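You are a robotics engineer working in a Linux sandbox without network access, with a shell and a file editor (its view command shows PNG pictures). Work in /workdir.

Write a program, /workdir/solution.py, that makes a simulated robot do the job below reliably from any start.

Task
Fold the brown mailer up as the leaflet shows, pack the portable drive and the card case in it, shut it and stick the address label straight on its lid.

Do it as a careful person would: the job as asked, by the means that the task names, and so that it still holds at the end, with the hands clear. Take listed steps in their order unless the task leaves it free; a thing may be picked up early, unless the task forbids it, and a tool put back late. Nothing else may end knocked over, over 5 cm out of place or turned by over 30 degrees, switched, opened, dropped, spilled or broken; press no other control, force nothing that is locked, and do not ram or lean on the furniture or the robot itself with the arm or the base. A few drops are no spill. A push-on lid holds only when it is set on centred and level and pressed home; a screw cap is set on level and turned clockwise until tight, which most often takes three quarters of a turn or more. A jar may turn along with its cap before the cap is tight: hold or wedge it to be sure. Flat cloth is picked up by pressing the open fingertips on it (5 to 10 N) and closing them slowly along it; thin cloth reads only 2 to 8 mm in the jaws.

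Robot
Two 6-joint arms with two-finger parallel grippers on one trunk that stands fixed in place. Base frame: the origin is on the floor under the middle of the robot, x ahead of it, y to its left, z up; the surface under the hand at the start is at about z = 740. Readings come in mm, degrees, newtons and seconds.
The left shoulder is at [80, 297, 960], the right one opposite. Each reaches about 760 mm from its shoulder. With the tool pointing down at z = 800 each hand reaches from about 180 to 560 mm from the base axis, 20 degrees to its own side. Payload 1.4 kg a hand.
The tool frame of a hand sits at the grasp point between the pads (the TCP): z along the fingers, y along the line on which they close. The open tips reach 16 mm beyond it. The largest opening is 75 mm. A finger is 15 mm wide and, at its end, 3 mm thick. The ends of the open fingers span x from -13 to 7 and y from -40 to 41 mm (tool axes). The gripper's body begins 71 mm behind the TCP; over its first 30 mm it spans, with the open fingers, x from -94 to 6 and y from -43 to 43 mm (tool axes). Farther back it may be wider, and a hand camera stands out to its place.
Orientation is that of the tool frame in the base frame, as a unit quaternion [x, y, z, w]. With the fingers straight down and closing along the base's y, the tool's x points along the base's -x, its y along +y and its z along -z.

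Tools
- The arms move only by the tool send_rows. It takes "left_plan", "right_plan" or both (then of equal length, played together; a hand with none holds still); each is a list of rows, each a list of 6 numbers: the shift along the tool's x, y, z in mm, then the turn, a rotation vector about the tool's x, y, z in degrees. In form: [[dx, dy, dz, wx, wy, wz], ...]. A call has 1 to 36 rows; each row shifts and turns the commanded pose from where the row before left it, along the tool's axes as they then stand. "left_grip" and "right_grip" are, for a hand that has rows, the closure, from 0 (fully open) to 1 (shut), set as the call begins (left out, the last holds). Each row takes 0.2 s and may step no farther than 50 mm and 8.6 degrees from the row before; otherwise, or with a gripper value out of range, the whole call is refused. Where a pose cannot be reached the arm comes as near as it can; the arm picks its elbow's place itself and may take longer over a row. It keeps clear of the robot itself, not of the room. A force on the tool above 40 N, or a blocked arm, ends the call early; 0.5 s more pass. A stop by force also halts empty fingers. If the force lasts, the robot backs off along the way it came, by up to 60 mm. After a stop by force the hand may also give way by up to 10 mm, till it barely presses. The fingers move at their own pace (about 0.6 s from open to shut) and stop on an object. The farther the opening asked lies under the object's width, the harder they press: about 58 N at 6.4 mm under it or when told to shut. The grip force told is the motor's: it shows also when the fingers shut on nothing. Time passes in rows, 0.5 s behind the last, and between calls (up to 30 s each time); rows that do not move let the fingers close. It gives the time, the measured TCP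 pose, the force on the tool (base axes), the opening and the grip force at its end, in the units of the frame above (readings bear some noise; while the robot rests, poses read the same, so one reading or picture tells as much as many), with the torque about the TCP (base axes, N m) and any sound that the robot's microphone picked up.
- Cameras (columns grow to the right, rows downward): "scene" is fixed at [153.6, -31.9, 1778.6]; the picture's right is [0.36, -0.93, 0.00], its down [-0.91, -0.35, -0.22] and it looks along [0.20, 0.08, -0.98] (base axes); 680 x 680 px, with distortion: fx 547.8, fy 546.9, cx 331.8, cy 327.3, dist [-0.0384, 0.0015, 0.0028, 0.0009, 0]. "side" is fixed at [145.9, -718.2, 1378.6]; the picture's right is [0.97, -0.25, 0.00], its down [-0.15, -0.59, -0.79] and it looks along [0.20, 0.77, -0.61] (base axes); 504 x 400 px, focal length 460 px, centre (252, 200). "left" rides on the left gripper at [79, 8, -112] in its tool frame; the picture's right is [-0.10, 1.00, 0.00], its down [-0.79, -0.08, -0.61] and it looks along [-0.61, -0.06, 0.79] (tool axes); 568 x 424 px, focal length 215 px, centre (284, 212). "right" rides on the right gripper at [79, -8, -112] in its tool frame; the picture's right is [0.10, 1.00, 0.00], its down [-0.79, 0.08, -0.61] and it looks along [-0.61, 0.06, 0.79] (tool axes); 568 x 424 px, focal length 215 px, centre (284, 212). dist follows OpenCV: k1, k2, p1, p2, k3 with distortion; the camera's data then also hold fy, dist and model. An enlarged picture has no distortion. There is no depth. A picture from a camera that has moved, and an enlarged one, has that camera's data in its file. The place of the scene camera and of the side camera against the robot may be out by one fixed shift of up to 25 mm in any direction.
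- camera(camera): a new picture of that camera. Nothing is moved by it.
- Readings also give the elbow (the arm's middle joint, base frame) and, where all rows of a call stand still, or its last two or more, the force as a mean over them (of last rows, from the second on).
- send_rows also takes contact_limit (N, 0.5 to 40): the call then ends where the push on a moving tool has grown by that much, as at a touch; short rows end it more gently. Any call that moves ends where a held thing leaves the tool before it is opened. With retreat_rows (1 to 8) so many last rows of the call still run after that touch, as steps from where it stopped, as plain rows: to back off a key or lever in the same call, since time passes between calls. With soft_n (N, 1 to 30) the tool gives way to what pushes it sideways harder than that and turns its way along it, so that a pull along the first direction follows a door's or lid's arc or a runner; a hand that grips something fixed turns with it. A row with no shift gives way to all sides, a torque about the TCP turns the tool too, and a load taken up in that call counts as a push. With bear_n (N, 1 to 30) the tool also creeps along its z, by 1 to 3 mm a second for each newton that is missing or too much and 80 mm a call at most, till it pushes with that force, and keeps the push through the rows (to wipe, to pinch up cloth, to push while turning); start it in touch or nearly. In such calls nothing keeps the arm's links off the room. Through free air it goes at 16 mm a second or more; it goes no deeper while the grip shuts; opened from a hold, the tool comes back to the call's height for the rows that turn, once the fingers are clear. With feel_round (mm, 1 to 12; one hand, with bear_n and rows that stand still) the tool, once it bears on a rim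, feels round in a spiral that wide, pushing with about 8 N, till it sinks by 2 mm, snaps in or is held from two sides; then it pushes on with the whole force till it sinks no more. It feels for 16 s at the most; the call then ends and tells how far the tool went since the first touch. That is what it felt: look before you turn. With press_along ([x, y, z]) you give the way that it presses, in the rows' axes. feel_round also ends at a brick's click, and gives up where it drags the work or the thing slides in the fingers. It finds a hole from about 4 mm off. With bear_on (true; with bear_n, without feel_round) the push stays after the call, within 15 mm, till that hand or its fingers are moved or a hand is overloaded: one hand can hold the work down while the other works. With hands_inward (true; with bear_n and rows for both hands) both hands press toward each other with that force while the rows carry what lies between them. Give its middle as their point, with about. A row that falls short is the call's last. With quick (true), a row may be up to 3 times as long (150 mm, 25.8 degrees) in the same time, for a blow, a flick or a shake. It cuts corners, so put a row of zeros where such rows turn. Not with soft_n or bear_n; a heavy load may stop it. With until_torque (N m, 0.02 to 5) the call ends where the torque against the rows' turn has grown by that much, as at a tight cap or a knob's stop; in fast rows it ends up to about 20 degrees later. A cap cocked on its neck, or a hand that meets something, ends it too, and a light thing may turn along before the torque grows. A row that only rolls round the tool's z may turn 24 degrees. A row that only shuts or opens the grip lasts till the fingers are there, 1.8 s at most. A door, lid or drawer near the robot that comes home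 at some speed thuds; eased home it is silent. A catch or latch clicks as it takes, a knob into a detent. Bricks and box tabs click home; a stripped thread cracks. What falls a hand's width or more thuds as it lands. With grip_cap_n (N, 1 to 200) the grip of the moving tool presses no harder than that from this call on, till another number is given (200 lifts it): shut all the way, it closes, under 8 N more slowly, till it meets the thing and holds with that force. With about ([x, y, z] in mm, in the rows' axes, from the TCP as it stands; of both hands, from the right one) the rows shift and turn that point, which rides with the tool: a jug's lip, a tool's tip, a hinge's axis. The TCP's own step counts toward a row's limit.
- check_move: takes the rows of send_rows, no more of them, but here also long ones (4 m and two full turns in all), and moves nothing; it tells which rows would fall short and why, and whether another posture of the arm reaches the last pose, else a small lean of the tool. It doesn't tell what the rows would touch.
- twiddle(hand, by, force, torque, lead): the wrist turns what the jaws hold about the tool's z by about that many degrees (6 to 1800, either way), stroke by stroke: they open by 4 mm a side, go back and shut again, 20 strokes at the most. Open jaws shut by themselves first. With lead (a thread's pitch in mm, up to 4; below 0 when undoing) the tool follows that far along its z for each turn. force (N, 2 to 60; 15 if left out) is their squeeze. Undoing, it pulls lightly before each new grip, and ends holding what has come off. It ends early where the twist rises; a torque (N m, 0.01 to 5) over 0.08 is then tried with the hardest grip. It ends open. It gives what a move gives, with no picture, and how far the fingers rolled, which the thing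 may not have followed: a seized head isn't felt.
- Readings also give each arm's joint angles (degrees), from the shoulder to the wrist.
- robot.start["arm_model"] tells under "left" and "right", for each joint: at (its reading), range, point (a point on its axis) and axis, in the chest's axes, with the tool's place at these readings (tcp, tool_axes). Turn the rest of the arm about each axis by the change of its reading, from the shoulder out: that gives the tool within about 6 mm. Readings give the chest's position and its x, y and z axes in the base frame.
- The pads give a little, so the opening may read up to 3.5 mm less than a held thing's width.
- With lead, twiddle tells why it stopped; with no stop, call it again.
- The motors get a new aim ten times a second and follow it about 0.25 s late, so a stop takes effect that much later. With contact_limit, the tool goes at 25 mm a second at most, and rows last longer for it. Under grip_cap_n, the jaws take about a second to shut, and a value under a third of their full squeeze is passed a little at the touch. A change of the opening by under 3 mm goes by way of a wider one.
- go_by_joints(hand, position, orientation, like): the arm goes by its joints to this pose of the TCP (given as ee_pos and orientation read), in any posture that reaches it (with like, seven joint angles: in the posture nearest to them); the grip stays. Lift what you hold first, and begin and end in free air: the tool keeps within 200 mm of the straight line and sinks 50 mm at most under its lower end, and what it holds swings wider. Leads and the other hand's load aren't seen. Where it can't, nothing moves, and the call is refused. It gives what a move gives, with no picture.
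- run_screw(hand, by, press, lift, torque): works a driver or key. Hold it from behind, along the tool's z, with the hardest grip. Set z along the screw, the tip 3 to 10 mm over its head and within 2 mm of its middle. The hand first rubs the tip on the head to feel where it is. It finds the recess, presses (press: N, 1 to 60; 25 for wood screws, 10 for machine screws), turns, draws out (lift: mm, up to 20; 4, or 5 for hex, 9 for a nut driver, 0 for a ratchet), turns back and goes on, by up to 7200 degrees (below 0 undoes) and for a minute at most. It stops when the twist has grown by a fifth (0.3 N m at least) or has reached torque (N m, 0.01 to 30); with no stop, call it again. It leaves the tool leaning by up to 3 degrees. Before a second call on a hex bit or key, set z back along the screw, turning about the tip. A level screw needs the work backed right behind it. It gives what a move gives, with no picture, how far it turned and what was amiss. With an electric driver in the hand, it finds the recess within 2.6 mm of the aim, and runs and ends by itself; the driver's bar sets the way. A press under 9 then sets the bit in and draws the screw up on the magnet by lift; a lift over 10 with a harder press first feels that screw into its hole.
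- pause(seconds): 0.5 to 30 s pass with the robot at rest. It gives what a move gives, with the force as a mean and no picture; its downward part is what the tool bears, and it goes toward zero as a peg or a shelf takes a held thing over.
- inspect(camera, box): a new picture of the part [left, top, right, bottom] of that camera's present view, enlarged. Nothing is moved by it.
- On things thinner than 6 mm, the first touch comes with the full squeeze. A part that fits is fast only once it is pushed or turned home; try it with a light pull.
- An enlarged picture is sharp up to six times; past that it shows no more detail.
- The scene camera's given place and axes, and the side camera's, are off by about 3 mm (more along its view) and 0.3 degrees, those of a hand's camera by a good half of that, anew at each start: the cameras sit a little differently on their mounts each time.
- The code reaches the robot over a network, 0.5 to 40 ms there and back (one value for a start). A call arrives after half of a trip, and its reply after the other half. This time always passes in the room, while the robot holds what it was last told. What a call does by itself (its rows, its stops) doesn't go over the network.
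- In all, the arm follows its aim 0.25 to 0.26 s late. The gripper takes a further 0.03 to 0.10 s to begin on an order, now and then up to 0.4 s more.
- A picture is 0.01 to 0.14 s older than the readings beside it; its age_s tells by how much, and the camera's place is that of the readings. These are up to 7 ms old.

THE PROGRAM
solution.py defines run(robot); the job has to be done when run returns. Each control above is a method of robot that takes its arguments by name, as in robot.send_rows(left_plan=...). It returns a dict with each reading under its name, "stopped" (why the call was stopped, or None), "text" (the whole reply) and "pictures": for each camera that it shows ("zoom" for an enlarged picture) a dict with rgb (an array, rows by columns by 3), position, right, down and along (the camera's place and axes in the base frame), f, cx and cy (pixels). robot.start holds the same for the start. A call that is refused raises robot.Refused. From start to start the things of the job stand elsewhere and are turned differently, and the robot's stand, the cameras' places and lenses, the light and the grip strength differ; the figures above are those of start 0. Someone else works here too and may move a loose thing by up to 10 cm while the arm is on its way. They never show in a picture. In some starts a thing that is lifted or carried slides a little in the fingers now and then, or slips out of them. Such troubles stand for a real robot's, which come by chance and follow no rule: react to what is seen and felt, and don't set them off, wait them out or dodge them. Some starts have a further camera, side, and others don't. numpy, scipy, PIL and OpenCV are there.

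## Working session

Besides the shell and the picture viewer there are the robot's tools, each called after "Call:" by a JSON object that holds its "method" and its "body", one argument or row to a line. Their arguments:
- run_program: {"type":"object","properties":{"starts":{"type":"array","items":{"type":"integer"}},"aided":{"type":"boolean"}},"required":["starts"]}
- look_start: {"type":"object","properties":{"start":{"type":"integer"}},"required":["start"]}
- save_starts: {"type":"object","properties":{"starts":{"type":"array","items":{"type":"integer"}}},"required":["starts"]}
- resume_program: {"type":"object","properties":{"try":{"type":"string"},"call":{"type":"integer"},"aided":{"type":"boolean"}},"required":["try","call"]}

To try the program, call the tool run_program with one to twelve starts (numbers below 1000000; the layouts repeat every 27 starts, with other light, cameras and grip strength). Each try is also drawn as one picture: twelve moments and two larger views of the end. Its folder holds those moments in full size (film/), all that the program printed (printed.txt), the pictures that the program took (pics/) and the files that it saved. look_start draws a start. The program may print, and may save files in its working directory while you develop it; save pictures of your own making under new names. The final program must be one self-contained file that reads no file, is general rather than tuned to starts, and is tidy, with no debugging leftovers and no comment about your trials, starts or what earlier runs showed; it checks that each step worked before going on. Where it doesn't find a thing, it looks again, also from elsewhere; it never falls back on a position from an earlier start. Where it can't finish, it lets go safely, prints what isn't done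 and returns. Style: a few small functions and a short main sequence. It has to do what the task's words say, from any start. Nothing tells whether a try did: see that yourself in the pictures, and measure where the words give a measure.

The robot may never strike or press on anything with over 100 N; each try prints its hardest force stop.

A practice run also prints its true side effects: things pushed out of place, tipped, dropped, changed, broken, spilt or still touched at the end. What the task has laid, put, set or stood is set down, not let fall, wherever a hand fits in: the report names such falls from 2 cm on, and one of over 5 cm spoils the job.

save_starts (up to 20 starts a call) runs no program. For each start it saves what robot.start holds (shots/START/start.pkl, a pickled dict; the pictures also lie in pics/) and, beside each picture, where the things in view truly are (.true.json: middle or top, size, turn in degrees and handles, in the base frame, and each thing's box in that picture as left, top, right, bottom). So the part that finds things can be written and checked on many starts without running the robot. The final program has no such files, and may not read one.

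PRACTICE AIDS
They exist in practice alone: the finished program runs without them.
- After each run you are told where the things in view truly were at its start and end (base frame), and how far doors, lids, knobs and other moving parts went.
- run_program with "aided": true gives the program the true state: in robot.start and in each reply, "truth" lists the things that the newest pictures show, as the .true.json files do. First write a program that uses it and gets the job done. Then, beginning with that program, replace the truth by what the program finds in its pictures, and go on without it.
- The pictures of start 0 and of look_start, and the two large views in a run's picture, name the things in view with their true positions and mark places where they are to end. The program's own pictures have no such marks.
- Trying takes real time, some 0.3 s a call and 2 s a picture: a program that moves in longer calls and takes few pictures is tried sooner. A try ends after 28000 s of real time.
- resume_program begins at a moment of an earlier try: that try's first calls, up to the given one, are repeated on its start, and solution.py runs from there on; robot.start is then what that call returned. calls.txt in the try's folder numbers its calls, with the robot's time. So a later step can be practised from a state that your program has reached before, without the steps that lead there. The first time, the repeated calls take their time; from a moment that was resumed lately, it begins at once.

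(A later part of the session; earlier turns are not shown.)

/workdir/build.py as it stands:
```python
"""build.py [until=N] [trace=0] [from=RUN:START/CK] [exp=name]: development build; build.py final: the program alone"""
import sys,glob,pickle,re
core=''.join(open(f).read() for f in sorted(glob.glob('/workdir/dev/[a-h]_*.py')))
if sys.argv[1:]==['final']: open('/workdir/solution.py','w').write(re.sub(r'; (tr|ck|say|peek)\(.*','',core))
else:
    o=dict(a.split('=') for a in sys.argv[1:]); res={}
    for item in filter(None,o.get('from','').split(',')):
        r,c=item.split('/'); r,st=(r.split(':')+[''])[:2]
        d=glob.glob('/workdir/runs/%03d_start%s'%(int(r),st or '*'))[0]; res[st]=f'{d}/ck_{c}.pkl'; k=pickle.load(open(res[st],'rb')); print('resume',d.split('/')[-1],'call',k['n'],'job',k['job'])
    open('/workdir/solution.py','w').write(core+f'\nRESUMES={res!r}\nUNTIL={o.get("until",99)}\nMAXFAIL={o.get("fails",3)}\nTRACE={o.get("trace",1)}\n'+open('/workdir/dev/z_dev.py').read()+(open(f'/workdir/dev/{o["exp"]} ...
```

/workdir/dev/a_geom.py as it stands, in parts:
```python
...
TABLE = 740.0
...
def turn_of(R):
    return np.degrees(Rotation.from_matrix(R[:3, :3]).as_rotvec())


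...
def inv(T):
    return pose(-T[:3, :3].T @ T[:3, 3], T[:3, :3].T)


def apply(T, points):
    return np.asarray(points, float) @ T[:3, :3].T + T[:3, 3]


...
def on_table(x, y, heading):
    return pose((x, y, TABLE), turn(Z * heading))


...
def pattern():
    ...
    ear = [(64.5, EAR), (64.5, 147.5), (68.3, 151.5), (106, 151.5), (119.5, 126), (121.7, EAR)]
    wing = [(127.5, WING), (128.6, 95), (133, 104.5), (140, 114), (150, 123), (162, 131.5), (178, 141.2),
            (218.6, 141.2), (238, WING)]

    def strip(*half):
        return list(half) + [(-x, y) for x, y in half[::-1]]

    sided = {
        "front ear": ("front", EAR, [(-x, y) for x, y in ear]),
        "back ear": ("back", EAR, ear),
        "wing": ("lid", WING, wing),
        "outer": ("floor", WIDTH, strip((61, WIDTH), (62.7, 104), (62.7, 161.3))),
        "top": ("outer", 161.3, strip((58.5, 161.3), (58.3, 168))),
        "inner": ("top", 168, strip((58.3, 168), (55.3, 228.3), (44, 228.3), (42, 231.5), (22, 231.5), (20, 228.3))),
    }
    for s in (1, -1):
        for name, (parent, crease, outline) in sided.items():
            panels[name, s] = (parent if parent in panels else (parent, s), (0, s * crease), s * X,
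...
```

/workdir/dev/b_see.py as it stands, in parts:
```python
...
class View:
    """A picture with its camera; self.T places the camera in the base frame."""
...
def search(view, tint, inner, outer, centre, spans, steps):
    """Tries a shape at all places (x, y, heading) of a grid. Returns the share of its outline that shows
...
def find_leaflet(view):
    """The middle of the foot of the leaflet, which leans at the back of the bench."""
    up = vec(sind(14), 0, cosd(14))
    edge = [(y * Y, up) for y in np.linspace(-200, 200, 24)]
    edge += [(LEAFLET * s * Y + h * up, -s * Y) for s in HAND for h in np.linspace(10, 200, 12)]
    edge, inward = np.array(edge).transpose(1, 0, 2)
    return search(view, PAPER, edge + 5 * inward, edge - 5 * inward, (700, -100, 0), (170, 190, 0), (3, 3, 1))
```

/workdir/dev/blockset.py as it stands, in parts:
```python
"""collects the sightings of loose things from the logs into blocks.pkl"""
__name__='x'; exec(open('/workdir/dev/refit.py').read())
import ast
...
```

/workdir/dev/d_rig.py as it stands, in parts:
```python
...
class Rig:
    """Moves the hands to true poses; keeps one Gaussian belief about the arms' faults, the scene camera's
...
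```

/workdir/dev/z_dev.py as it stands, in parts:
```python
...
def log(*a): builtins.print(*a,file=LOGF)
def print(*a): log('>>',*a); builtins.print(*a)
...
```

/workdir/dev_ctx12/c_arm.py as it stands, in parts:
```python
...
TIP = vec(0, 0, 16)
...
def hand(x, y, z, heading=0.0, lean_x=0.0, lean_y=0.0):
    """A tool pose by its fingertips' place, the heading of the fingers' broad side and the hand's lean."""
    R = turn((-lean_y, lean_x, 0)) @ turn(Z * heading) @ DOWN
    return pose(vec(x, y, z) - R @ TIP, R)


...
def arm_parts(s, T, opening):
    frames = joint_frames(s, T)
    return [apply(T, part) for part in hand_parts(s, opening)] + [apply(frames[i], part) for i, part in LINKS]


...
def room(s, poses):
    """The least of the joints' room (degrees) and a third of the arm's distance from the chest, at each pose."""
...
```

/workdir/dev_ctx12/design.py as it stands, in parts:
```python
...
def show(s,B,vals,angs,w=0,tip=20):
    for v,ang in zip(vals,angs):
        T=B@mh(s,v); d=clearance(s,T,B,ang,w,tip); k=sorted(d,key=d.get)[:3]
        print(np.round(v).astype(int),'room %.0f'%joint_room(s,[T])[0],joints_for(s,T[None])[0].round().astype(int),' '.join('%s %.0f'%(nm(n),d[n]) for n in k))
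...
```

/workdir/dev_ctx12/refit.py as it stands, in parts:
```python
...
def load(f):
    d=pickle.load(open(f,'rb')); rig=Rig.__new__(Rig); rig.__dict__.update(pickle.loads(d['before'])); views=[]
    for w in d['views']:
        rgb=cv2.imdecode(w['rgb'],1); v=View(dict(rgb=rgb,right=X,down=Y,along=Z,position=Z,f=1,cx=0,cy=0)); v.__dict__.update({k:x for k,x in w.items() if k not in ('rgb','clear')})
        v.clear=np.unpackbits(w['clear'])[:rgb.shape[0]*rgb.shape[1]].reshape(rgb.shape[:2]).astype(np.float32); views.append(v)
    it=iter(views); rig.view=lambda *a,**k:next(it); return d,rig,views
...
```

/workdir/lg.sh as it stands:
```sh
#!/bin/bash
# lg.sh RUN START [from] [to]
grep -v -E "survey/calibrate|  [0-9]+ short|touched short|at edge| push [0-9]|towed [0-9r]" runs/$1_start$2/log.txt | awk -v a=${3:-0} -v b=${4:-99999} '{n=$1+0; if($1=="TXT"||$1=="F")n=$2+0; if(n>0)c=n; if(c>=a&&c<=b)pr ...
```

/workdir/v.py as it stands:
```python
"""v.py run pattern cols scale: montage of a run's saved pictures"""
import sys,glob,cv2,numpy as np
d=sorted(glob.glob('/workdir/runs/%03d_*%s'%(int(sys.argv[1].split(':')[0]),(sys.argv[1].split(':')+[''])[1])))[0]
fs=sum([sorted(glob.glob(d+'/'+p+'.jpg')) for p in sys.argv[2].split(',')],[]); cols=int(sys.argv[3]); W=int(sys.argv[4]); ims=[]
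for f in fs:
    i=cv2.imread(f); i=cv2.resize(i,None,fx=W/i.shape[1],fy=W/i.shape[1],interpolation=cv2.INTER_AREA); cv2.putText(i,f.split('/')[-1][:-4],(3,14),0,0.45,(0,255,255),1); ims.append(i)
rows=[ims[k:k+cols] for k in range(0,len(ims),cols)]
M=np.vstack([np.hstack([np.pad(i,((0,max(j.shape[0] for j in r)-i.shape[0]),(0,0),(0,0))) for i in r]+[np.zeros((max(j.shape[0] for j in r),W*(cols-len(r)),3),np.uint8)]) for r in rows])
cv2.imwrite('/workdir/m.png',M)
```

```bash
cd /workdir && grep -v -E "survey/cal" runs/080_start7/log.txt | awk '/== 5/{p=1} p' | cut -c1-150 | head -40; ./lg.sh 080 19 800 | head -70 | cut -c1-150
```

```text
== 5 packing 755 t=1075 real 1593 cpu 44
761 towed 0 l at 10 -3 5 2 -36 1 lag -26 10 -13 F 5 -2 7 w 0.0
761 towed r at -6 231 129 -26 -8 28 lag -1 -1 1 F 3 0 0 w 0.0
  TXT 762 drag/tow left hand out of reach, approached as far as the arm can: row 1 (row 1: the arm would meet the robot's body; short by 6.0 mm and 0.
>> drag: a hand fell short of its aim
763 stuck  box 339 -25 -0 err -32 -6 -0  
  TXT 767 withdraw/withdraw left hand out of reach, approached as far as the arm can: row 1 (row 1: the arm would meet the robot's body; short by 12.0
  TXT 769 withdraw/withdraw left hand out of reach, approached as far as the arm can: row 1 (row 1: the arm would meet the robot's body; short by 12.0
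  TXT 771 withdraw/withdraw left hand out of reach, approached as far as the arm can: row 1 (row 1: the arm would meet the robot's body; short by 13.0
775 look pack/bring q0.92 box 345 58 -11 err -7 1 0 tL=86(seen 73) iL=93(seen 100) 
779 towed 0 l at -6 7 2 -0 -32 -1 lag -11 -2 -9 F -7 2 30 w 0.0
779 towed r at 34 227 132 -36 -2 30 lag 1 1 -2 F -0 0 1 w 12.0
  TXT 780 drag/tow left hand out of reach, approached as far as the arm can: row 1 (row 1: the arm would meet the robot's body; short by 9.0 mm and 0.
>> drag: a hand fell short of its aim
781 stuck  box 339 -25 -11 err -13 -82 0  
  TXT 785 withdraw/withdraw left hand out of reach, approached as far as the arm can: row 1 (row 1: the arm would meet the robot's body; short by 14.0
  TXT 786 withdraw/withdraw stopped in row 3 (left hand): the force on the tool passed its limit at 43 N (the readings are from after the stop); the c
  TXT 788 withdraw/withdraw left hand out of reach, approached as far as the arm can: row 3 (row 3: the arm would meet the robot's body; short by 7.0 
792 look pack/bring q0.93 box 349 52 -11 err -6 1 0 tL=86(seen 73) iL=93(seen 100) 
801 towed 0 l at -8 0 6 0 -32 1 lag -10 5 -13 F 2 -2 7 w 0.2
801 towed r at 33 228 131 -36 -2 29 lag 1 0 -1 F -1 1 0 w 23.9
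  TXT 802 drag/tow left hand out of reach, approached as far as the arm can: row 1 (row 1: the arm would meet the robot's body; short by 6.0 mm and 0.
>> drag: a hand fell short of its aim
803 stuck  box 339 -25 -11 err -14 -77 0  
  TXT 807 withdraw/withdraw left hand out of reach, approached as far as the arm can: row 1 (row 1: the arm would meet the robot's body; short by 13.0
  TXT 809 withdraw/withdraw left hand out of reach, approached as far as the arm can: row 1 (row 1: the arm would meet the robot's body; short by 13.0
  TXT 811 withdraw/withdraw left hand out of reach, approached as far as the arm can: row 1 (row 1: the arm would meet the robot's body; short by 12.0
815 look pack/bring q0.94 box 342 74 -16 err -6 1 0 tL=86(seen 74) feL=90(seen 86) iL=93(seen 100) 
819 towed 0 l at -11 -0 1 -0 -32 0 lag -7 5 -7 F -9 2 33 w 0.0
819 towed r at 55 225 129 -41 0 30 lag -0 -1 1 F -1 1 -0 w 35.9
  TXT 820 drag/tow stopped in row 3 (left hand): the force on the tool passed its limit at 44 N (the readings are from after the stop); the commanded 
>> drag: stopped in row 3 (left hand): the force on the tool passed its limit at 44 N (the readings are from after the stop); the commanded pose is no
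821 stuck  box 339 -25 -16 err -11 -99 0  
  TXT 825 withdraw/withdraw left hand out of reach, approached as far as the arm can: row 3 (row 3: the arm would meet the robot's body; short by 13.0
  TXT 826 withdraw/withdraw left hand out of reach, approached as far as the arm can: row 1 (row 1: the arm would meet the robot's body; short by 18.0
  TXT 828 withdraw/withdraw left hand out of reach, approached as far as the arm can: row 1 (row 1: the arm would meet the robot's body; short by 12.0
832 look pack/bring q0.93 box 345 72 -16 err -7 1 0 tL=86(seen 74) iL=93(seen 100) 
833 end  box 345 72 -16 err -7 1 0  
>> Not done: packing the mailer cannot be slid to where there is room call 833 real 1668
800 card case scene 0.36 [398.   58.7  -2. ] true ([412.0, 58.0, 751.0], -1.0)
802 card case 1 0.59 [399.3  62.   -1. ] true ([412.0, 58.0, 751.0], -1.0)
>> put_in: the card case is not where it was seen
803 stuck  box 402 -17 1 err -4 -52 2  
808 card case in box 0.34 [397.3  59.4  -0.4] true ([412.0, 58.0, 751.0], -1.0)
810 card case in box 0.21 [400.1  59.4  -0.4] true ([412.0, 58.0, 751.0], -1.0)
814 look pack q0.93 box 390 36 -1 err -16 1 -0 tR=80(seen 67) feR=90(seen 84) tL=85(seen 72) iL=94(seen 99) feL=90(seen 85) beL=90(seen 85) 
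816 card case 1 0.39 [400.7  49.9   3. ] true ([412.0, 58.0, 751.0], -1.0)
817 card case scene 0.31 [398.7  58.   -2. ] true ([412.0, 58.0, 751.0], -1.0)
819 card case 1 0.20 [346.7  56.7 -71. ] true ([412.0, 58.0, 751.0], -1.0)
820 card case scene 0.38 [398.   58.7  -2. ] true ([412.0, 58.0, 751.0], -1.0)
822 card case 1 0.55 [399.4  61.3  -2. ] true ([412.0, 58.0, 751.0], -1.0)
825 card case 1 0.39 [402.2  60.6  -1. ] true ([412.0, 58.0, 751.0], -1.0)
827 card case 1 0.39 [399.3  48.7   8. ] true ([412.0, 58.0, 751.0], -1.0)
828 card case scene 0.32 [398.7  58.   -2. ] true ([412.0, 58.0, 751.0], -1.0)
830 card case 1 0.20 [346.7  56.7 -71. ] true ([412.0, 58.0, 751.0], -1.0)
831 card case scene 0.37 [398.   58.7  -2. ] true ([412.0, 58.0, 751.0], -1.0)
833 card case 1 0.56 [398.7  60.7  -2. ] true ([412.0, 58.0, 751.0], -1.0)
835 card case 1 0.29 [401.5  59.4  -2. ] true ([412.0, 58.0, 751.0], -1.0)
837 card case 1 0.72 [398.7  58.6   2. ] true ([410.0, 70.0, 751.0], -1.0)
839 card case 1 0.40 [399.5  72.   -1. ] true ([410.0, 70.0, 751.0], -1.0)
841 card case 1 0.64 [398.7  58.7   1. ] true ([410.0, 70.0, 751.0], -1.0)
843 card case 1 0.35 [396.   71.4  -1. ] true ([410.0, 70.0, 751.0], -1.0)
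845 card case 1 0.71 [399.3  58.    1. ] true ([410.0, 70.0, 751.0], -1.0)
847 card case 1 0.40 [400.1  72.   -1. ] true ([410.0, 70.0, 751.0], -1.0)
849 card case 1 0.70 [398.   58.7   0. ] true ([410.0, 70.0, 751.0], -1.0)
851 card case 1 0.33 [396.6  71.4  -1. ] true ([410.0, 70.0, 751.0], -1.0)
853 card case 1 0.70 [398.7  58.7   1. ] true ([410.0, 70.0, 751.0], -1.0)
855 card case 1 0.44 [399.5  71.4  -1. ] true ([410.0, 70.0, 751.0], -1.0)
857 card case 1 0.71 [398.7  58.7   0. ] true ([410.0, 70.0, 751.0], -1.0)
859 card case 1 0.40 [396.   72.1  -1. ] true ([410.0, 70.0, 751.0], -1.0)
861 card case 1 0.68 [398.7  58.7   1. ] true ([410.0, 70.0, 751.0], -1.0)
>> put_in: the card case is not where it was seen
862 stuck  box 390 36 -1 err -13 -11 -0  
867 card case in box 0.53 [395.7  72.6  -0.4] true ([410.0, 70.0, 751.0], -1.0)
871 look pack q0.92 box 388 47 -1 err -15 0 -0 tL=85(seen 72) feL=90(seen 84) iL=94(seen 100) tR=80(seen 67) beL=90(seen 85) feR=90(seen 85) 
== 6 folding the lid's flap and wings 871 t=1239 real 1717 cpu 83
892 look bend_flap/bring q0.92 box 403 -13 1 err -16 0 0 tL=85(seen 72) feL=90(seen 85) iL=94(seen 100) beL=90(seen 85) tR=80(seen 67) feR=90(seen 84)
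911 look bend_flap/bring q0.92 box 401 -20 2 err -16 1 -0 tL=85(seen 72) tR=80(seen 67) feL=90(seen 85) iL=94(seen 100) beL=90(seen 86) feR=90(seen 84
919 look bend_flap/pin_load q0.89 box 401 -20 2 err -16 1 -0 feR=90(seen 84) tR=80(seen 67) iL=94(seen 100) feL=90(seen 86) tL=85(seen 71) 
922 pinched l at 82 52 207 -87 6 42 lag 0 -1 1 F 0 1 1 w 2.0
924   bent F[3, 15] w[2.2, 0.1]  box 401 -20 2 err -16 1 -0 flap=114 lid=-26 
935 look fold_lid q0.93 box 401 -20 2 err -16 1 0 tL=85(seen 71) tR=80(seen 67) feL=90(seen 86) iL=94(seen 100) feR=90(seen 84) 
944 look crimp_wing/pin_load q0.91 box 404 -18 2 err -16 1 0 feR=90(seen 84) tR=80(seen 67) iL=94(seen 100) lid=1 tL=85(seen 70) 
952   squeezed F[1, 16] w[7.8, 0.1]  box 404 -18 2 err -16 1 0 wL=170 lid=-5 back=88 
961 look fold_lid q0.91 box 405 -18 2 err -15 1 0 tL=85(seen 71) wL=102 tR=79(seen 67) feR=90(seen 83) iL=94(seen 100) 
967 look crimp_wing/pin_load q0.85 box 424 -12 -7 err -15 1 0 iL=94(seen 100) tL=85(seen 71) back=88(seen 96) feR=90(seen 83) wL=108 lid=16(seen 5) 
>> <lambda>: the mailer has been moved
968 stuck  box 424 -12 -7 err -15 1 0  
976 look fold_lid q0.93 box 417 -7 -6 err -15 0 -0 tL=85(seen 71) wL=102 tR=79(seen 68) feL=90(seen 85) iL=94(seen 100) beL=90(seen 85) 
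989 look crimp_wing/bring q0.91 box 409 -39 -10 err -15 0 0 tR=79(seen 68) feR=90(seen 85) tL=85(seen 71) feL=90(seen 85) 
1006 look crimp_wing/bring q0.91 box 403 -32 -10 err -15 0 0 tR=79(seen 68) tL=85(seen 72) feL=90(seen 85) feR=90(seen 85) 
1011 look crimp_wing/pin_load q0.77 box 420 -30 -17 err -17 1 2 feL=90(seen 85) iL=95(seen 100) tL=85(seen 72) back=88(seen 94) beL=90(seen 84) wL=108
>> <lambda>: the mailer has been moved
1012 stuck  box 420 -30 -17 err -17 1 2  
1020 look fold_lid q0.92 box 414 -22 -17 err -15 0 -0 tL=85(seen 72) feL=90(seen 84) tR=79(seen 68) iL=95(seen 100) wL=103 
1037 look crimp_wing/bring q0.91 box 408 -23 -17 err -15 1 0 tR=79(seen 68) feL=90(seen 84) tL=85(seen 72) beR=90(seen 86) iL=95(seen 100) 
1042 look crimp_wing/pin_load q0.90 box 428 -23 -26 err -15 1 0 feL=90(seen 84) iL=95(seen 100) tL=85(seen 72) beL=90(seen 84) back=87(seen 95) wL=106
>> <lambda>: the mailer has been moved
1043 stuck  box 428 -23 -26 err -15 1 0  
1051 look fold_lid q0.93 box 423 -14 -25 err -15 0 0 feL=90(seen 83) tL=85(seen 72) tR=79(seen 68) iL=95(seen 100) beR=90(seen 85) wL=102 
1069 look crimp_wing/bring q0.93 box 411 -18 -23 err -16 -0 -0 feL=90(seen 83) tL=84(seen 72) tR=79(seen 68) beR=90(seen 85) iL=95(seen 100) 
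1089 look crimp_wing/bring q0.94 box 416 -19 -27 err -15 0 0 feL=90(seen 83) tR=79(seen 68) tL=84(seen 71) beR=90(seen 86) iL=95(seen 100) 
1106 look crimp_wing/bring q0.95 box 409 -21 -26 err -15 0 0 feL=90(seen 83) tR=79(seen 67) tL=84(seen 71) beR=90(seen 85) iL=95(seen 100) 
1111 look crimp_wing/pin_load q0.90 box 427 -23 -35 err -16 -0 -0 feL=90(seen 83) iL=95(seen 100) tL=84(seen 71) beL=90(seen 83) back=86(seen 92) lid=
>> <lambda>: the mailer has been moved
1112 stuck  box 427 -23 -35 err -16 -0 -0  
1113 end  box 427 -23 -35 err -16 -0 -0  
>> Not done: folding the lid's flap and wings dev: too many failures call 1113 real 1994
```

```bash
cd /workdir && ls runs/080_start19 | grep -E "^[ro]09(4[2-4]|6[0-9])" | tr '\n' ' '; python3 v.py 80:19 'o0943*,o0944*,o0966*,o0967*,r0968*,o0961*' 3 1700; grep -E "leaflet" runs/080_start19/log.txt; grep -E "pin_load" runs/080_start{9,22}/log.txt | cut -c1-200
```

```text
o0943_1.jpg o0944_scene.jpg o0960_-1.jpg o0961_scene.jpg o0966_-1.jpg o0967_scene.jpg r0943_1.jpg r0944_scene.jpg r0960_-1.jpg r0961_scene.jpg r0966_-1.jpg r0967_scene.jpg r0968_scene.jpg 36 leaflet 1 0.76 [676. -94.   0.] true []
runs/080_start9/log.txt:842 look bend_flap/pin_load q0.95 box 403 -19 2 err 1 -0 -0 iR=95(seen 102) feR=90(seen 76) tR=84(seen 69) iL=93(seen 100) feL=90(seen 83) tL=86(seen 71) 
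runs/080_start9/log.txt:868 look crimp_wing/pin_load q0.95 box 404 -18 1 err 1 1 -0 iR=95(seen 102) feR=90(seen 76) tR=84(seen 70) iL=93(seen 100) feL=90(seen 84) lid=2 tL=86(seen 70) 
runs/080_start9/log.txt:897 look crimp_wing/pin_load q0.87 box 405 -17 0 err 1 1 0 iL=93(seen 100) feL=90(seen 85) tL=86(seen 70) iR=96(seen 102) feR=90(seen 76) tR=84(seen 71) 
runs/080_start22/log.txt:806 look bend_flap/pin_load q0.93 box 399 -23 -3 err 0 3 -0 feR=90(seen 85) oR=90(seen 94) tR=80(seen 67) feL=90(seen 83) tL=84(seen 71) 
runs/080_start22/log.txt:832 look crimp_wing/pin_load q0.94 box 400 -24 -4 err -0 3 0 feR=90(seen 85) oR=90(seen 96) tR=80(seen 66) feL=90(seen 84) tL=84(seen 71) 
runs/080_start22/log.txt:860 look crimp_wing/pin_load q0.85 box 402 -23 -5 err -1 3 0 feL=90(seen 84) oL=90(seen 94) tL=83(seen 71) feR=90(seen 85) tR=79(seen 66) 
```

View /workdir/m.png

```text
read_image /workdir/m.png failed: ret.returncode=1, ret.stderr=b'convert: the picture is 5100x3400 pixels; each side may be at most 4096\n'
```

```bash
cd /workdir && python3 v.py 80:19 'o0943*,o0944*,o0966*,o0967*,r0968*,o0961*' 3 560
```

```text
(no output)
```

View /workdir/m.png

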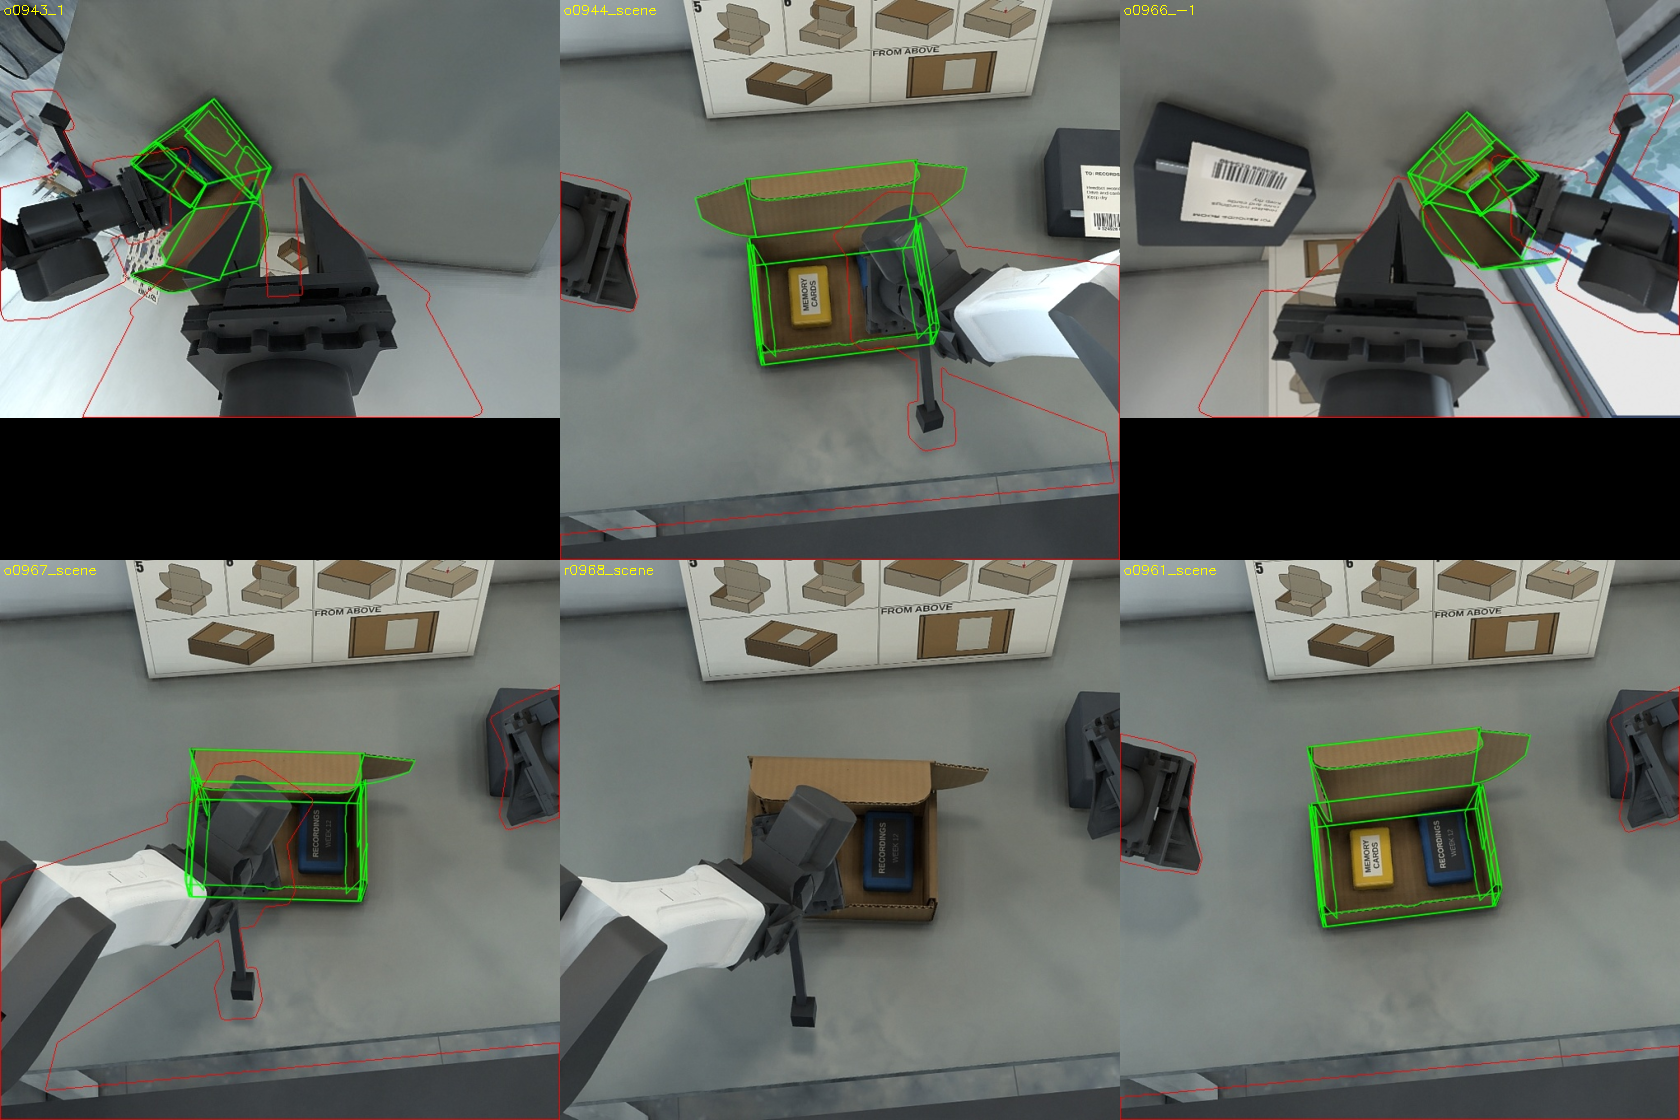

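```bash
cd /workdir; ls dev; cat mk.sh; cat dev/mock.py | cut -c1-260
```

```text
a_geom.py
b_see.py
blockeval.py
blockset.py
c_arm.py
d_rig.py
design.py
dry.py
e1.py
e2.py
e3.py
e3b.py
e4.py
e5.py
e6.py
e_bench.py
evalsee.py
f_fold.py
g_lid.py
h_main.py
l1.py
l2.py
l3.py
lab.py
lib0.py
mock.py
reach.py
refit.py
stages.py
util.py
x1.py
x2.py
x3.py
x4.py
x5.py
x6.py
x7.py
x8.py
x9.py
y1.py
y2.py
y3.py
y4.py
y5.py
y6.py
z1.py
z2.py
z_dev.py
#!/bin/bash
cd /workdir; python3 dev/mock.py $(seq 0 13) > /tmp/m1.txt 2>&1 & cd /workdir; python3 dev/mock.py $(seq 14 26) > /tmp/m2.txt 2>&1; wait; cat /tmp/m1.txt /tmp/m2.txt | sed 's/ s, [0-9]* calls, [0-9]* pics//; s/stick_label\/take_label: feederr [3-7];\?//' | grep -v '^ *$' | cut -c1-${1:-420}
"""mock.py starts...: kinematic dry run of solution.py: catches python errors, joint limits and near misses"""
import sys,pickle,numpy as np,os,copy
from scipy.spatial import cKDTree
src=open('/workdir/solution.py').read(); G={}; os.makedirs('/tmp/mock',exist_ok=True); os.chdir('/tmp/mock'); exec(compile(src,'solution.py','exec'),G); globals().update({k:v for k,v in G.items() if not k.startswith('__') and k!='print'})
exec(open('/workdir/dev/util.py').read())
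d=open('/workdir/dev/design.py').read(); exec(d[d.index('from scipy.spatial import ConvexHull'):d.index('def clearance')]); NH={}
VERB=os.environ.get('V','')
def cloud(s,T,w):
    P=apply(T,hand_cloud(s,int(round(w/15))*15)[::4]); NH[s]=len(P)
    return np.vstack([P,link_cloud(s,T)[::3]])
def boxdist(P,T,lo,hi): Q=apply(inv(T),P); return np.linalg.norm(np.maximum(np.maximum(Q-hi,lo-Q),0),axis=1).min()
class Mock:
    class Refused(Exception): pass
    def __init__(m,START):
        m.start=pickle.load(open(f'/workdir/shots/{START}/start.pkl','rb')); m.B,seen=shot_truth(START); m.start['truth']=list(seen.values())
        m.places={k:vec(*seen[n]['centre'][:2],seen[n]['yaw']+o) for k,n,o in (('drive','portable drive',0),('card case','card case',0),('label','address label',90))}
        m.places['leaflet']=vec(*find_leaflet(View(m.start['pictures']['scene']))[1]); m.places['mailer']=vec(*m.B[:2,3],heading_of(m.B))
        m.r=dict(m.start); m.r['text']=''; m.r.pop('pictures',None); m.t=0; m.near={}
        m.T={s:pose(m.r[h+'_ee_pos'],Rotation.from_quat(m.r[h+'_orientation']).as_matrix()) for s,h in HAND.items()}; m.n=0
    def out(m):
        for s,h in HAND.items(): m.r[h+'_ee_pos']=m.T[s][:3,3].tolist(); m.r[h+'_orientation']=Rotation.from_matrix(m.T[s][:3,:3]).as_quat().tolist()
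        return dict(m.r)
    def send_rows(m,**k):
        n=max(len(v) for a,v in k.items() if a.endswith('plan')); assert n<=36; m.t+=n*.2+.5; m.n+=1; worst={}
        names=[f.name for f in traceback.extract_stack() if f.filename=='solution.py']
        for i in range(n):
            for s,h in HAND.items():
                if h+'_grip' in k: m.r[h+'_grip_width']=75*(1-k[h+'_grip'])
                if k.get('grip_cap_n')==30 and h=='left': m.r[h+'_grip_width']=THINGS[m.thing][0][1]
                if h+'_plan' in k:
                    r=np.array(k[h+'_plan'][i]); m.check(r,names)
                    m.T[s]=m.T[s]@pose(r[:3],turn(r[3:]))
            if i%2 and i<n-1: continue
            C={s:cloud(s,m.T[s],m.r[HAND[s]+'_grip_width']) for s in HAND}
            d={'hands':cKDTree(C[1]).query(C[-1],distance_upper_bound=30)[0].min()}
            for s in HAND:
                if HAND[s]+'_plan' not in k: continue
                c=HAND[s][0]; P=C[s][:NH[s]]; d['slab'+c]=np.linalg.norm(np.maximum(np.c_[P[:,0]-150,abs(P[:,1])-400,P[:,2]-897],0),axis=1).min(); d['room'+c]=joint_room(s,[m.T[s]])[0]*4+4
                far=np.linalg.norm(P-m.T[s][:3,3],axis=1)>60; d['table'+c]=P[far,2].min()-740
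                if 'take_label' not in names or i==0: d['feeder'+c]=boxdist(C[s],on_table(*m.places['label']),vec(-45+24*('take_label' in names),-60,0),vec(97,60,77))
                d['leaflet'+c]=boxdist(C[s],on_table(*m.places['leaflet'])@pose(R=turn(Y*14)),vec(0,-209,0),vec(5,209,315))
                if not {'carry','calibrate'}&set(names) and 'label' in m.rig.places:
                    for t in SLOTS:
                        if t in m.rig.places and np.linalg.norm(m.rig.places[t][:2]-m.rig.mailer[:2,3])>80 and t not in m.packed: z=vec(*THINGS[t][0][:2],0)/2; d[t+c]=boxdist(C[s],on_table(*m.rig.places[t]),-z,z+(0,0,18))+4
                if 'P' in VERB and not {'carry_wing','drag','push','leave_wing','roll_side','latch_side','sweep_side'}&set(names):
                    Q=apply(inv(m.rig.mailer),np.vstack([P[np.linalg.norm(P-m.T[s][:3,3],axis=1)>35],C[s][NH[s]:]])); kk,v=min(((a,v.min()) for a,v in panel_dist(Q,m.rig.angles).items()),key=lambda kv:kv[1]); d[nm(kk)+c]=v+4
            for a,v in d.items(): worst[a]=min(worst.get(a,1e9),v)
        where='/'.join([n for n in names if n not in ('call','play','move','go','run','attempt','fold','<lambda>','reach','grip')][-2:])
        for a,v in worst.items():
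            if v<(12 if VERB else 7): m.near[where,a]=min(m.near.get((where,a),99),v)
        return m.out()
    def check(m,r,names):
        if np.linalg.norm(r[:3])>50 or np.linalg.norm(r[3:])>8.6: m.near['/'.join(names[-5:-2]),'ROW']=np.linalg.norm(r[3:])
    def camera(m,camera): m.n+=1; return {'pictures':{camera:m.start['pictures'].get(camera,m.start['pictures']['scene'])},'text':''}
    def inspect(m,camera,box): m.n+=1; return {'pictures':{'zoom':m.start['pictures']['scene']},'text':''}
    def pause(m,seconds): m.t+=seconds; return dict(m.out(),text='click')
def fake_look(rig,cameras,*guesses,**k):
    m.rig=rig; m.n+=len(cameras); m.pics+=len(cameras); rig.angles.update((guesses or [{}])[0]); rig.views=[]; return True
def fake_block(view,thing,place,spans,lift=0):
    m.thing=thing; m.pics+=1
    if lift==2.5: m.packed.add(thing)
    return 1.,(m.places[thing] if spans[0]>200 else vec(*place))
def init(rig,robot,_i=G['Rig'].__init__): _i(rig,robot); m.rig=rig
def wrapdrag(f):
    def drag(rig,goal):
        a=rig.mean[44:47].copy(); b=vec(*goal[:2,3],heading_of(goal)); m.drags.append(b.round().astype(int).tolist()); poses=folded(rig.angles); P=on_panels(poses,*RIM[:2])
        for t in np.linspace(0.1,1,10):
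            H=halfway(rig.mailer,goal); h=vec(*H[:2,3],heading_of(H)); Q=apply(on_table(*(a+(h-a)*2*t if t<.5 else h+(b-h)*(2*t-1))),P)
            for nme,v in (('feeder',boxdist(Q,on_table(*m.places['label']),vec(-21,-60,0),vec(97,60,77))),('leaflet',boxdist(Q,on_table(*m.places['leaflet'])@pose(R=turn(Y*14)),vec(0,-209,0),vec(5,209,315))),*[(t_,boxdist(Q,on_table(*rig.places[t_]),-vec(*THIN
                if v<7: kk='blank%d@%.1f'%(len(m.drags),t),nme; m.near[kk]=min(m.near.get(kk,99),v)
        return f(rig,goal)
    return drag
G['Rig'].__init__=init; G['Rig'].touch=lambda rig,s,T,*a,**k:(rig.move({s:[T]}),T)[1]; G['Rig'].look=fake_look; G['Rig'].view=lambda *a,**k:None; G['MOCK']=True
G['find_block']=fake_block; G['find_blank']=lambda *a:(1,m.places['mailer']); G['find_leaflet']=lambda *a:(1,m.places['leaflet'])
G['bring'].__defaults__=(wrapdrag(G['drag']),)+G['bring'].__defaults__[1:]
for START in map(int,sys.argv[1:]):
    m=Mock(START); m.pics=0; m.packed=set(); m.drags=[]; G['JOBI']=0; G['print']=lambda *a:print('  !!',*a) if not a[0].startswith('done') else None
    parks=[]; _say=G['say']; G['say']=lambda rig,s,tag='',*more: parks.append('%s %d,%d c%d'%(s[0],*more[1][:2],more[0])) if tag=='goal' else None
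    G['run'](m); print('start %d: %.0f s, %d calls, %d pics'%(START,m.t,m.n,m.pics),parks,m.drags)
    by={}
    for (w,a),v in m.near.items(): by.setdefault(w,[]).append('%s %.0f'%(a,v))
    if by: print('   ','; '.join('%s: %s'%(w,', '.join(v)) for w,v in by.items()))
```

```bash
cd /workdir && sed -n '/from scipy.spatial import ConvexHull/,$p' dev/design.py | cut -c1-240; grep -h "robot's body" runs/0*/log.txt runs/0*/printed.txt 2>/dev/null | cut -c1-110 | sort | uniq -c | sort -rn | head
```

```text
from scipy.spatial import ConvexHull
def surface(part,sp):
    H=ConvexHull(part+np.random.default_rng(0).normal(0,1e-3,part.shape)); out=[]
    for a,b,c in part[H.simplices]:
        n=int(max(np.linalg.norm(a-b),np.linalg.norm(a-c),np.linalg.norm(b-c))/sp)+1
        out+=[a+(b-a)*i/n+(c-a)*j/n for i in range(n+1) for j in range(n+1-i)]
    out=np.array(out); _,k=np.unique((out/sp).round(),axis=0,return_index=True); return out[k]
_c={}
def hand_cloud(s,w):
    if (s,w) not in _c:
        T=hand(400,0,800); P=[apply(inv(T),p) for p in arm_parts(s,T,w)[:8]]
        _c[s,w]=np.vstack([surface(p,sp) for p,sp in zip(P,(4,9,4,9,12,16,10,9))])
    return _c[s,w]
_L=[(i,surface(p,14)) for i,p in LINKS[1:]]
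def link_cloud(s,T):
    F=joint_frames(s,T); return np.vstack([apply(F[i],c) for i,c in _L])
FIELD={}
for n,p in PANELS.items():
    m=np.ones((900,900),np.uint8); cv2.fillPoly(m,[(p[3][:,:2]+400).round().astype(np.int32)],0); FIELD[n]=cv2.distanceTransform(m,cv2.DIST_L2,5)
def panel_dist(P,angles,names=None):
    poses=folded(angles); out={}
    for n in names or PANELS:
        q=apply(inv(poses[n]),P); i=np.clip(q[...,:2]+400.5,0,899).astype(int)
        out[n]=np.hypot(FIELD[n][i[...,1],i[...,0]],q[...,2]-HALF)-HALF
    return out
def clearance(s,T,B,angles,w=0,tip=20):
    """clearances of the hand (tool pose T, world) apart from its last `tip` mm"""
    C=hand_cloud(s,w); C=C[C[:,2]<16-tip]; P=apply(T,C); Q=apply(inv(B),P)
    d={k:v.min() for k,v in panel_dist(Q,angles).items()}; d['table']=Q[:,2].min()
    L=apply(inv(B),link_cloud(s,T)); k,v=min(((k,v.min()) for k,v in panel_dist(L,angles).items()),key=lambda kv:kv[1]); d['arm:'+nm(k)]=v
    d['slab']=np.linalg.norm(np.maximum(P-[150,400,897],0),axis=1).min()
    return d
def render(B,angles,hands,eye,look,f=700,size=(480,400),extra=()):
    z=unit(vec(*look)-eye); x=unit(np.cross(z,Z)); R=np.stack([x,np.cross(z,x),z],1); Ci=inv(B@pose(eye,R))
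    W,H=size; im=np.full((H,W,3),235,np.uint8); zb=np.full((H,W),1e9); tris=[]
    poses=folded(angles)
    for n,p in PANELS.items(): tris.append((apply(B@poses[n],p[3]),(60,130,190)))
    parts=[(p,(90,90,90) if s>0 else (130,90,70)) for s,T,w in hands for p in arm_parts(s,T,w)]+[(p,(60,60,200)) for p in extra]
    for p,col in parts:
        for t in p[ConvexHull(p+np.random.default_rng(0).normal(0,1e-3,p.shape)).simplices]: tris.append((t,col))
    yy,xx=np.mgrid[:H,:W]; ray=np.stack([(xx-W/2)/f,(yy-H/2)/f,xx*0+1],-1)
    for t,col in tris:
        q=apply(Ci,t)
        if q[:,2].min()<30: continue
        n=unit(np.cross(q,np.roll(q,-1,0)).sum(0)); px=(q[:,:2]/q[:,2:]*f+[W/2,H/2]).astype(np.int32)
        m=np.zeros((H,W),np.uint8); cv2.fillPoly(m,[px],1)
        if len(t)>3: cv2.polylines(m,[px],True,2)
        k=m>0; d=(n@q[0])/(ray[k]@n+1e-9); d=np.clip(d,q[:,2].min(),q[:,2].max()); ok=d<zb[k]; idx=tuple(a[ok] for a in np.nonzero(k))
        zb[idx]=d[ok]; im[idx]=np.clip(np.array(col)*(0.6+0.7*abs(n@unit(vec(.3,.6,.7))))*np.where(m[idx]==2,0.4,1)[:,None],0,255)
    return im
def search_way(s,B,way,w=0,tip=20,alist=range(-150,91,15),leanmax=60,want=12,prefer=None,other=None,ignore=()):
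    """way: list of (tip xyz, angles); Viterbi over orientations"""
    O=np.array([(a,lx,ly) for a in alist for lx in range(-60,61,10) for ly in range(-60,61,10) if np.hypot(lx,ly)<=leanmax],float)
    R=np.array([hand(0,0,0,s*a,lx,s*ly) for a,lx,ly in O]); C=hand_cloud(s,w); C=C[C[:,2]<16-tip][::3]; costs=[]
    for k,(p,ang) in enumerate(way):
        T=R.copy(); T[:,:3,3]+=vec(*p)*[1,s,1]; room=joint_room(s,B@T); ok=room>3
        Q=C@T[ok,:3,:3].transpose(0,2,1)+T[ok,None,:3,3]
        d=np.min([v.min(1) for n,v in panel_dist(Q,ang).items() if n not in ignore]+[Q[...,2].min(1)],0)
        Lq=np.array([apply(inv(B),link_cloud(s,t)[::7]) for t in B@T[ok]]); d=np.minimum(d,np.min([v.min(1) for v in panel_dist(Lq,ang).values()],0)-6)
        P=apply(B,Q); d=np.minimum(d,np.linalg.norm(np.maximum(P-[150,400,897],0),axis=2).min(1)-10)
        if other is not None:
            from scipy.spatial import cKDTree
            d=np.minimum(d,cKDTree(other).query(P[:,::3],distance_upper_bound=40)[0].min(1)-10)
        c=np.full(len(O),1e4); c[ok]=np.maximum(want-d,0)**2*2+np.maximum(15-room[ok],0)**2*.5+np.hypot(O[ok,1],O[ok,2])*.05+(d<0)*200
        if prefer: c+=prefer(k,O)
        costs.append(c)
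    D=((O[:,None]-O[None])**2).sum(2)*0.01; tot=costs[0]; back=[]
    for c in costs[1:]: M=tot[None]+D; back.append(M.argmin(1)); tot=c+M.min(1)
    i=[tot.argmin()]
    for b in back[::-1]: i.append(b[i[-1]])
    res=[np.r_[p,O[j]] for (p,_),j in zip(way,i[::-1])]
    show(s,B,res,[a for _,a in way],w,tip); return res
def mh(s,v): return hand(*(np.array(v,float)*[1,s,1,s,1,s]))
def nm(k): return k if isinstance(k,str) else ''.join(w[0] for w in k[0].split())+('L' if k[1]>0 else 'R')
def show(s,B,vals,angs,w=0,tip=20):
    for v,ang in zip(vals,angs):
        T=B@mh(s,v); d=clearance(s,T,B,ang,w,tip); k=sorted(d,key=d.get)[:3]
        print(np.round(v).astype(int),'room %.0f'%joint_room(s,[T])[0],joints_for(s,T[None])[0].round().astype(int),' '.join('%s %.0f'%(nm(n),d[n]) for n in k))
from scipy.spatial import cKDTree
def body(s,T,w=0): return np.vstack([apply(T,hand_cloud(s,w)[::2]),link_cloud(s,T)[::2]])
def best_pins(s,B,work,angs,places,heads=(-120,-90,-60,-30,0,30,60),lxs=(-30,-15,0,15),lys=(0,15,30,45),w=0,n=8,ww=0):
    """pins for hand s against the other hand's poses (world)"""
    tree=cKDTree(np.vstack([body(-s,T,ww) for T in work])); out=[]
    for p,a,lx,ly in product(places,heads,lxs,lys):
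        T=B@mh(s,(*p,a,lx,ly)); r=room(s,[T])[0]
        if r<8: continue
        c=min((min(clearance(s,T,B,ang,w,tip=35).items(),key=lambda kv:kv[1])[::-1] for ang in angs),key=lambda c:c[0])
        if c[0]<globals().get("LEAST",8): continue
        d=tree.query(body(s,T,w),distance_upper_bound=80)[0].min()
        out.append((round(min(d,c[0]*1.5,80)),round(min(d,80)),round(c[0]),nm(c[1]),round(r),p,a,lx,ly))
    for o in sorted(out,reverse=True)[:n]: print(o)
      1   TXT 828 withdraw/withdraw left hand out of reach, approached as far as the arm can: row 1 (row 1: the arm wo
      1   TXT 826 withdraw/withdraw left hand out of reach, approached as far as the arm can: row 1 (row 1: the arm wo
      1   TXT 825 withdraw/withdraw left hand out of reach, approached as far as the arm can: row 3 (row 3: the arm wo
      1   TXT 811 withdraw/withdraw left hand out of reach, approached as far as the arm can: row 1 (row 1: the arm wo
      1   TXT 809 withdraw/withdraw left hand out of reach, approached as far as the arm can: row 1 (row 1: the arm wo
      1   TXT 807 withdraw/withdraw left hand out of reach, approached as far as the arm can: row 1 (row 1: the arm wo
      1   TXT 802 drag/tow left hand out of reach, approached as far as the arm can: row 1 (row 1: the arm would meet 
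      1   TXT 788 withdraw/withdraw left hand out of reach, approached as far as the arm can: row 3 (row 3: the arm wo
      1   TXT 785 withdraw/withdraw left hand out of reach, approached as far as the arm can: row 1 (row 1: the arm wo
      1   TXT 780 drag/tow left hand out of reach, approached as far as the arm can: row 1 (row 1: the arm would meet 
```

```bash
cd /workdir && cat > /tmp/t2.py <<'E'
__name__='x'; exec(open('/workdir/dev/refit.py').read())
r=[]
for s in range(27):
    st=pickle.load(open(f'/workdir/shots/{s}/start.pkl','rb')); p=find_leaflet(View(st['pictures']['scene']))[1]; r.append((round(p[0]),round(p[1]),s))
print(sorted(r))
E
python3 /tmp/t2.py
cat > /tmp/t3.py <<'E'
__name__='x'; exec(open('/workdir/dev/refit.py').read())
d=open('/workdir/dev/design.py').read(); exec(d[d.index('from scipy.spatial import ConvexHull'):])
box={'front':84,'back':85,'lid':0,'flap':57}
for s in (1,-1): box.update({('outer',s):90,('top',s):85,('inner',s):95,('front ear',s):90,('back ear',s):90})
A={**box,('wing',1):102,('wing',-1):0}; A2={**box,('wing',1):102,('wing',-1):102}
for x in (339,400):
    B=on_table(x,-25,0); print(x)
    show(1,B,[(-15,32,20,0,-34,14),(-15,32,110,0,-34,14),(-50,120,130,-30,-25,15)],[A]*3,tip=30)
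    for v in ((-15,32,20,-90,-15,10),(-15,32,20,-90,-20,10),(-15,32,20,-90,-20,0),(-15,32,20,-90,-20,20),(-18,32,20,-75,-22,15),(-15,32,20,-100,-18,15),(-15,32,110,-90,-20,10),(-5,0,3,-90,-12,10),(-15,0,3,-90,-12,0),(-15,20,3,-90,-15,10)):
        show(1,B,[v],[A2],tip=30)
E
python3 /tmp/t3.py
```

```text
[(595, -97, 7), (604, -160, 24), (619, -25, 0), (622, -91, 6), (634, -124, 22), (637, -130, 26), (640, -148, 5), (640, -91, 18), (643, -139, 25), (679, -136, 17), (679, -82, 4), (682, -73, 19), (685, -55, 15), (688, -142, 13), (691, -154, 23), (706, -31, 16), (709, -70, 1), (715, -88, 11), (733, -154, 3), (733, -52, 10), (742, -103, 21), (742, 8, 9), (754, -88, 8), (754, -7, 2), (760, -133, 12), (799, -133, 14), (805, -22, 20)]
339
[-15  32  20   0 -34  14] room 42 [-51  25 133 -12 -17 -46] wL -1 slab 0 oL 10
[-15  32 110   0 -34  14] room 48 [-51  10 127  10 -17 -46] flap 6 slab 13 wL 28
[-50 120 130 -30 -25  15] room 41 [-44  -6 134  23  -6 -12] slab 39 flap 50 wL 71
[-15  32  20 -90 -15  10] room 63 [-55  33 112  17  -6  36] arm:flap 11 front 16 wL 23
[-15  32  20 -90 -20  10] room 59 [-57  32 116  12 -11  35] front 10 wL 27 arm:flap 30
[-15  32  20 -90 -20   0] room 62 [-59  39 105  26 -17  32] front 11 wR 21 tR 29
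[-15  32  20 -90 -20  20] room 49 [-54  28 126  -2  -4  37] front 8 wL 19 arm:flap 30
[-18  32  20 -75 -22  15] room 53 [-55  29 122   4  -9  22] front 5 wL 26 arm:flap 29
[ -15   32   20 -100  -18   15] room 54 [-55  30 121   6  -6  46] front 12 wL 25 arm:flap 30
[-15  32 110 -90 -20  10] room 57 [-57  21 109  31 -11  35] flap 31 wL 47 wR 59
[ -5   0   3 -90 -12  10] room 66 [-55  42 101  22  -4  35] wR -1 arm:flap 4 front 13
[-15   0   3 -90 -12   0] room 52 [-59  48  90  36 -10  32] tR -1 feR 2 iR 2
[-15  20   3 -90 -15  10] room 65 [-56  37 110  16  -7  35] front 5 arm:flap 16 wR 21
400
[-15  32  20   0 -34  14] room 52 [-44  31 123  -9 -13 -40] wL -1 oL 10 front 11
[-15  32 110   0 -34  14] room 58 [-44  18 117  10 -13 -40] flap 6 wL 28 lid 56
[-50 120 130 -30 -25  15] room 50 [-36   5 125  22  -2  -5] flap 50 wL 71 slab 75
[-15  32  20 -90 -15  10] room 66 [-48  40 101  22  -4  43] arm:flap 4 front 16 wL 23
[-15  32  20 -90 -20  10] room 69 [-49  38 106  15  -8  42] front 10 arm:flap 22 wL 27
[-15  32  20 -90 -20   0] room 59 [-52  44  94  29 -16  40] front 11 wR 21 arm:wR 25
[-15  32  20 -90 -20  20] room 59 [-46  34 116   3  -1  44] front 8 wL 19 arm:flap 21
[-18  32  20 -75 -22  15] room 64 [-48  35 111   7  -6  29] front 5 arm:flap 21 wL 26
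[ -15   32   20 -100  -18   15] room 64 [-48  36 111  10  -3  53] front 12 arm:flap 24 wL 25
[-15  32 110 -90 -20  10] room 55 [-49  28  99  33  -8  42] flap 31 wL 47 wR 59
[ -5   0   3 -90 -12  10] room 60 [-49  48  88  28  -2  42] wR -1 arm:flap 3 front 13
[-15   0   3 -90 -12   0] room 47 [-52  55  77  41  -9  38] tR -1 feR 2 iR 2
[-15  20   3 -90 -15  10] room 68 [-49  43  99  20  -5  42] front 5 arm:flap 10 wR 21
```

```bash
cd /workdir && cat > dev/p1.py <<'E'
def run(robot):
    rig=Rig(robot); s=1
    for y,z,hd,lx,ly in [(-25,3,0,-30,0),(-25,3,0,-15,0),(-25,3,0,0,0),(-25,40,0,-30,0),(-25,90,0,-28,0),(100,3,0,-30,0),(100,3,0,-10,0),(250,3,0,-28,0),(250,3,0,0,0),(400,3,0,-28,0),(0,3,-90,-10,15),(100,3,-90,0,15),(100,3,-90,-25,33),(-25,3,0,-45,0)]:
        x0=400 if lx<-20 and hd==0 else 350 if hd==0 else 300
        P=[hand(x0,y,TABLE+200,hd,lx,ly)]+[hand(x0-5*i,y,TABLE+z,hd,lx,ly) for i in range(34)]
        rows=[inv(a)@b for a,b in zip([rig.aim[s]]+P,P)]
        t=robot.check_move(left_plan=[np.r_[r[:3,3],turn_of(r)].round(4).tolist() for r in rows])['text']
        m=re.search(r'row (\d+)',t)
        if not m: log(y,z,hd,lx,ly,'free',t[:150]); continue
        T=P[int(m[1])-1]; parts=arm_parts(s,T,75); i=np.argmin([p[:,0].min() if p[:,2].min()<920 else 1e3 for p in parts]); p=parts[i]
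        log(y,z,hd,lx,ly,'x',round(apply(T,TIP)[0]),'part',i,p[p[:,0].argmin()].round(),'zspan',p[:,2].min().round(),p[:,2].max().round(),'room %.1f'%room(s,[T])[0],t[t.index('row'):][:90].replace('\n',' '))
E
python3 build.py exp=p1
```

```text
(no output)
```

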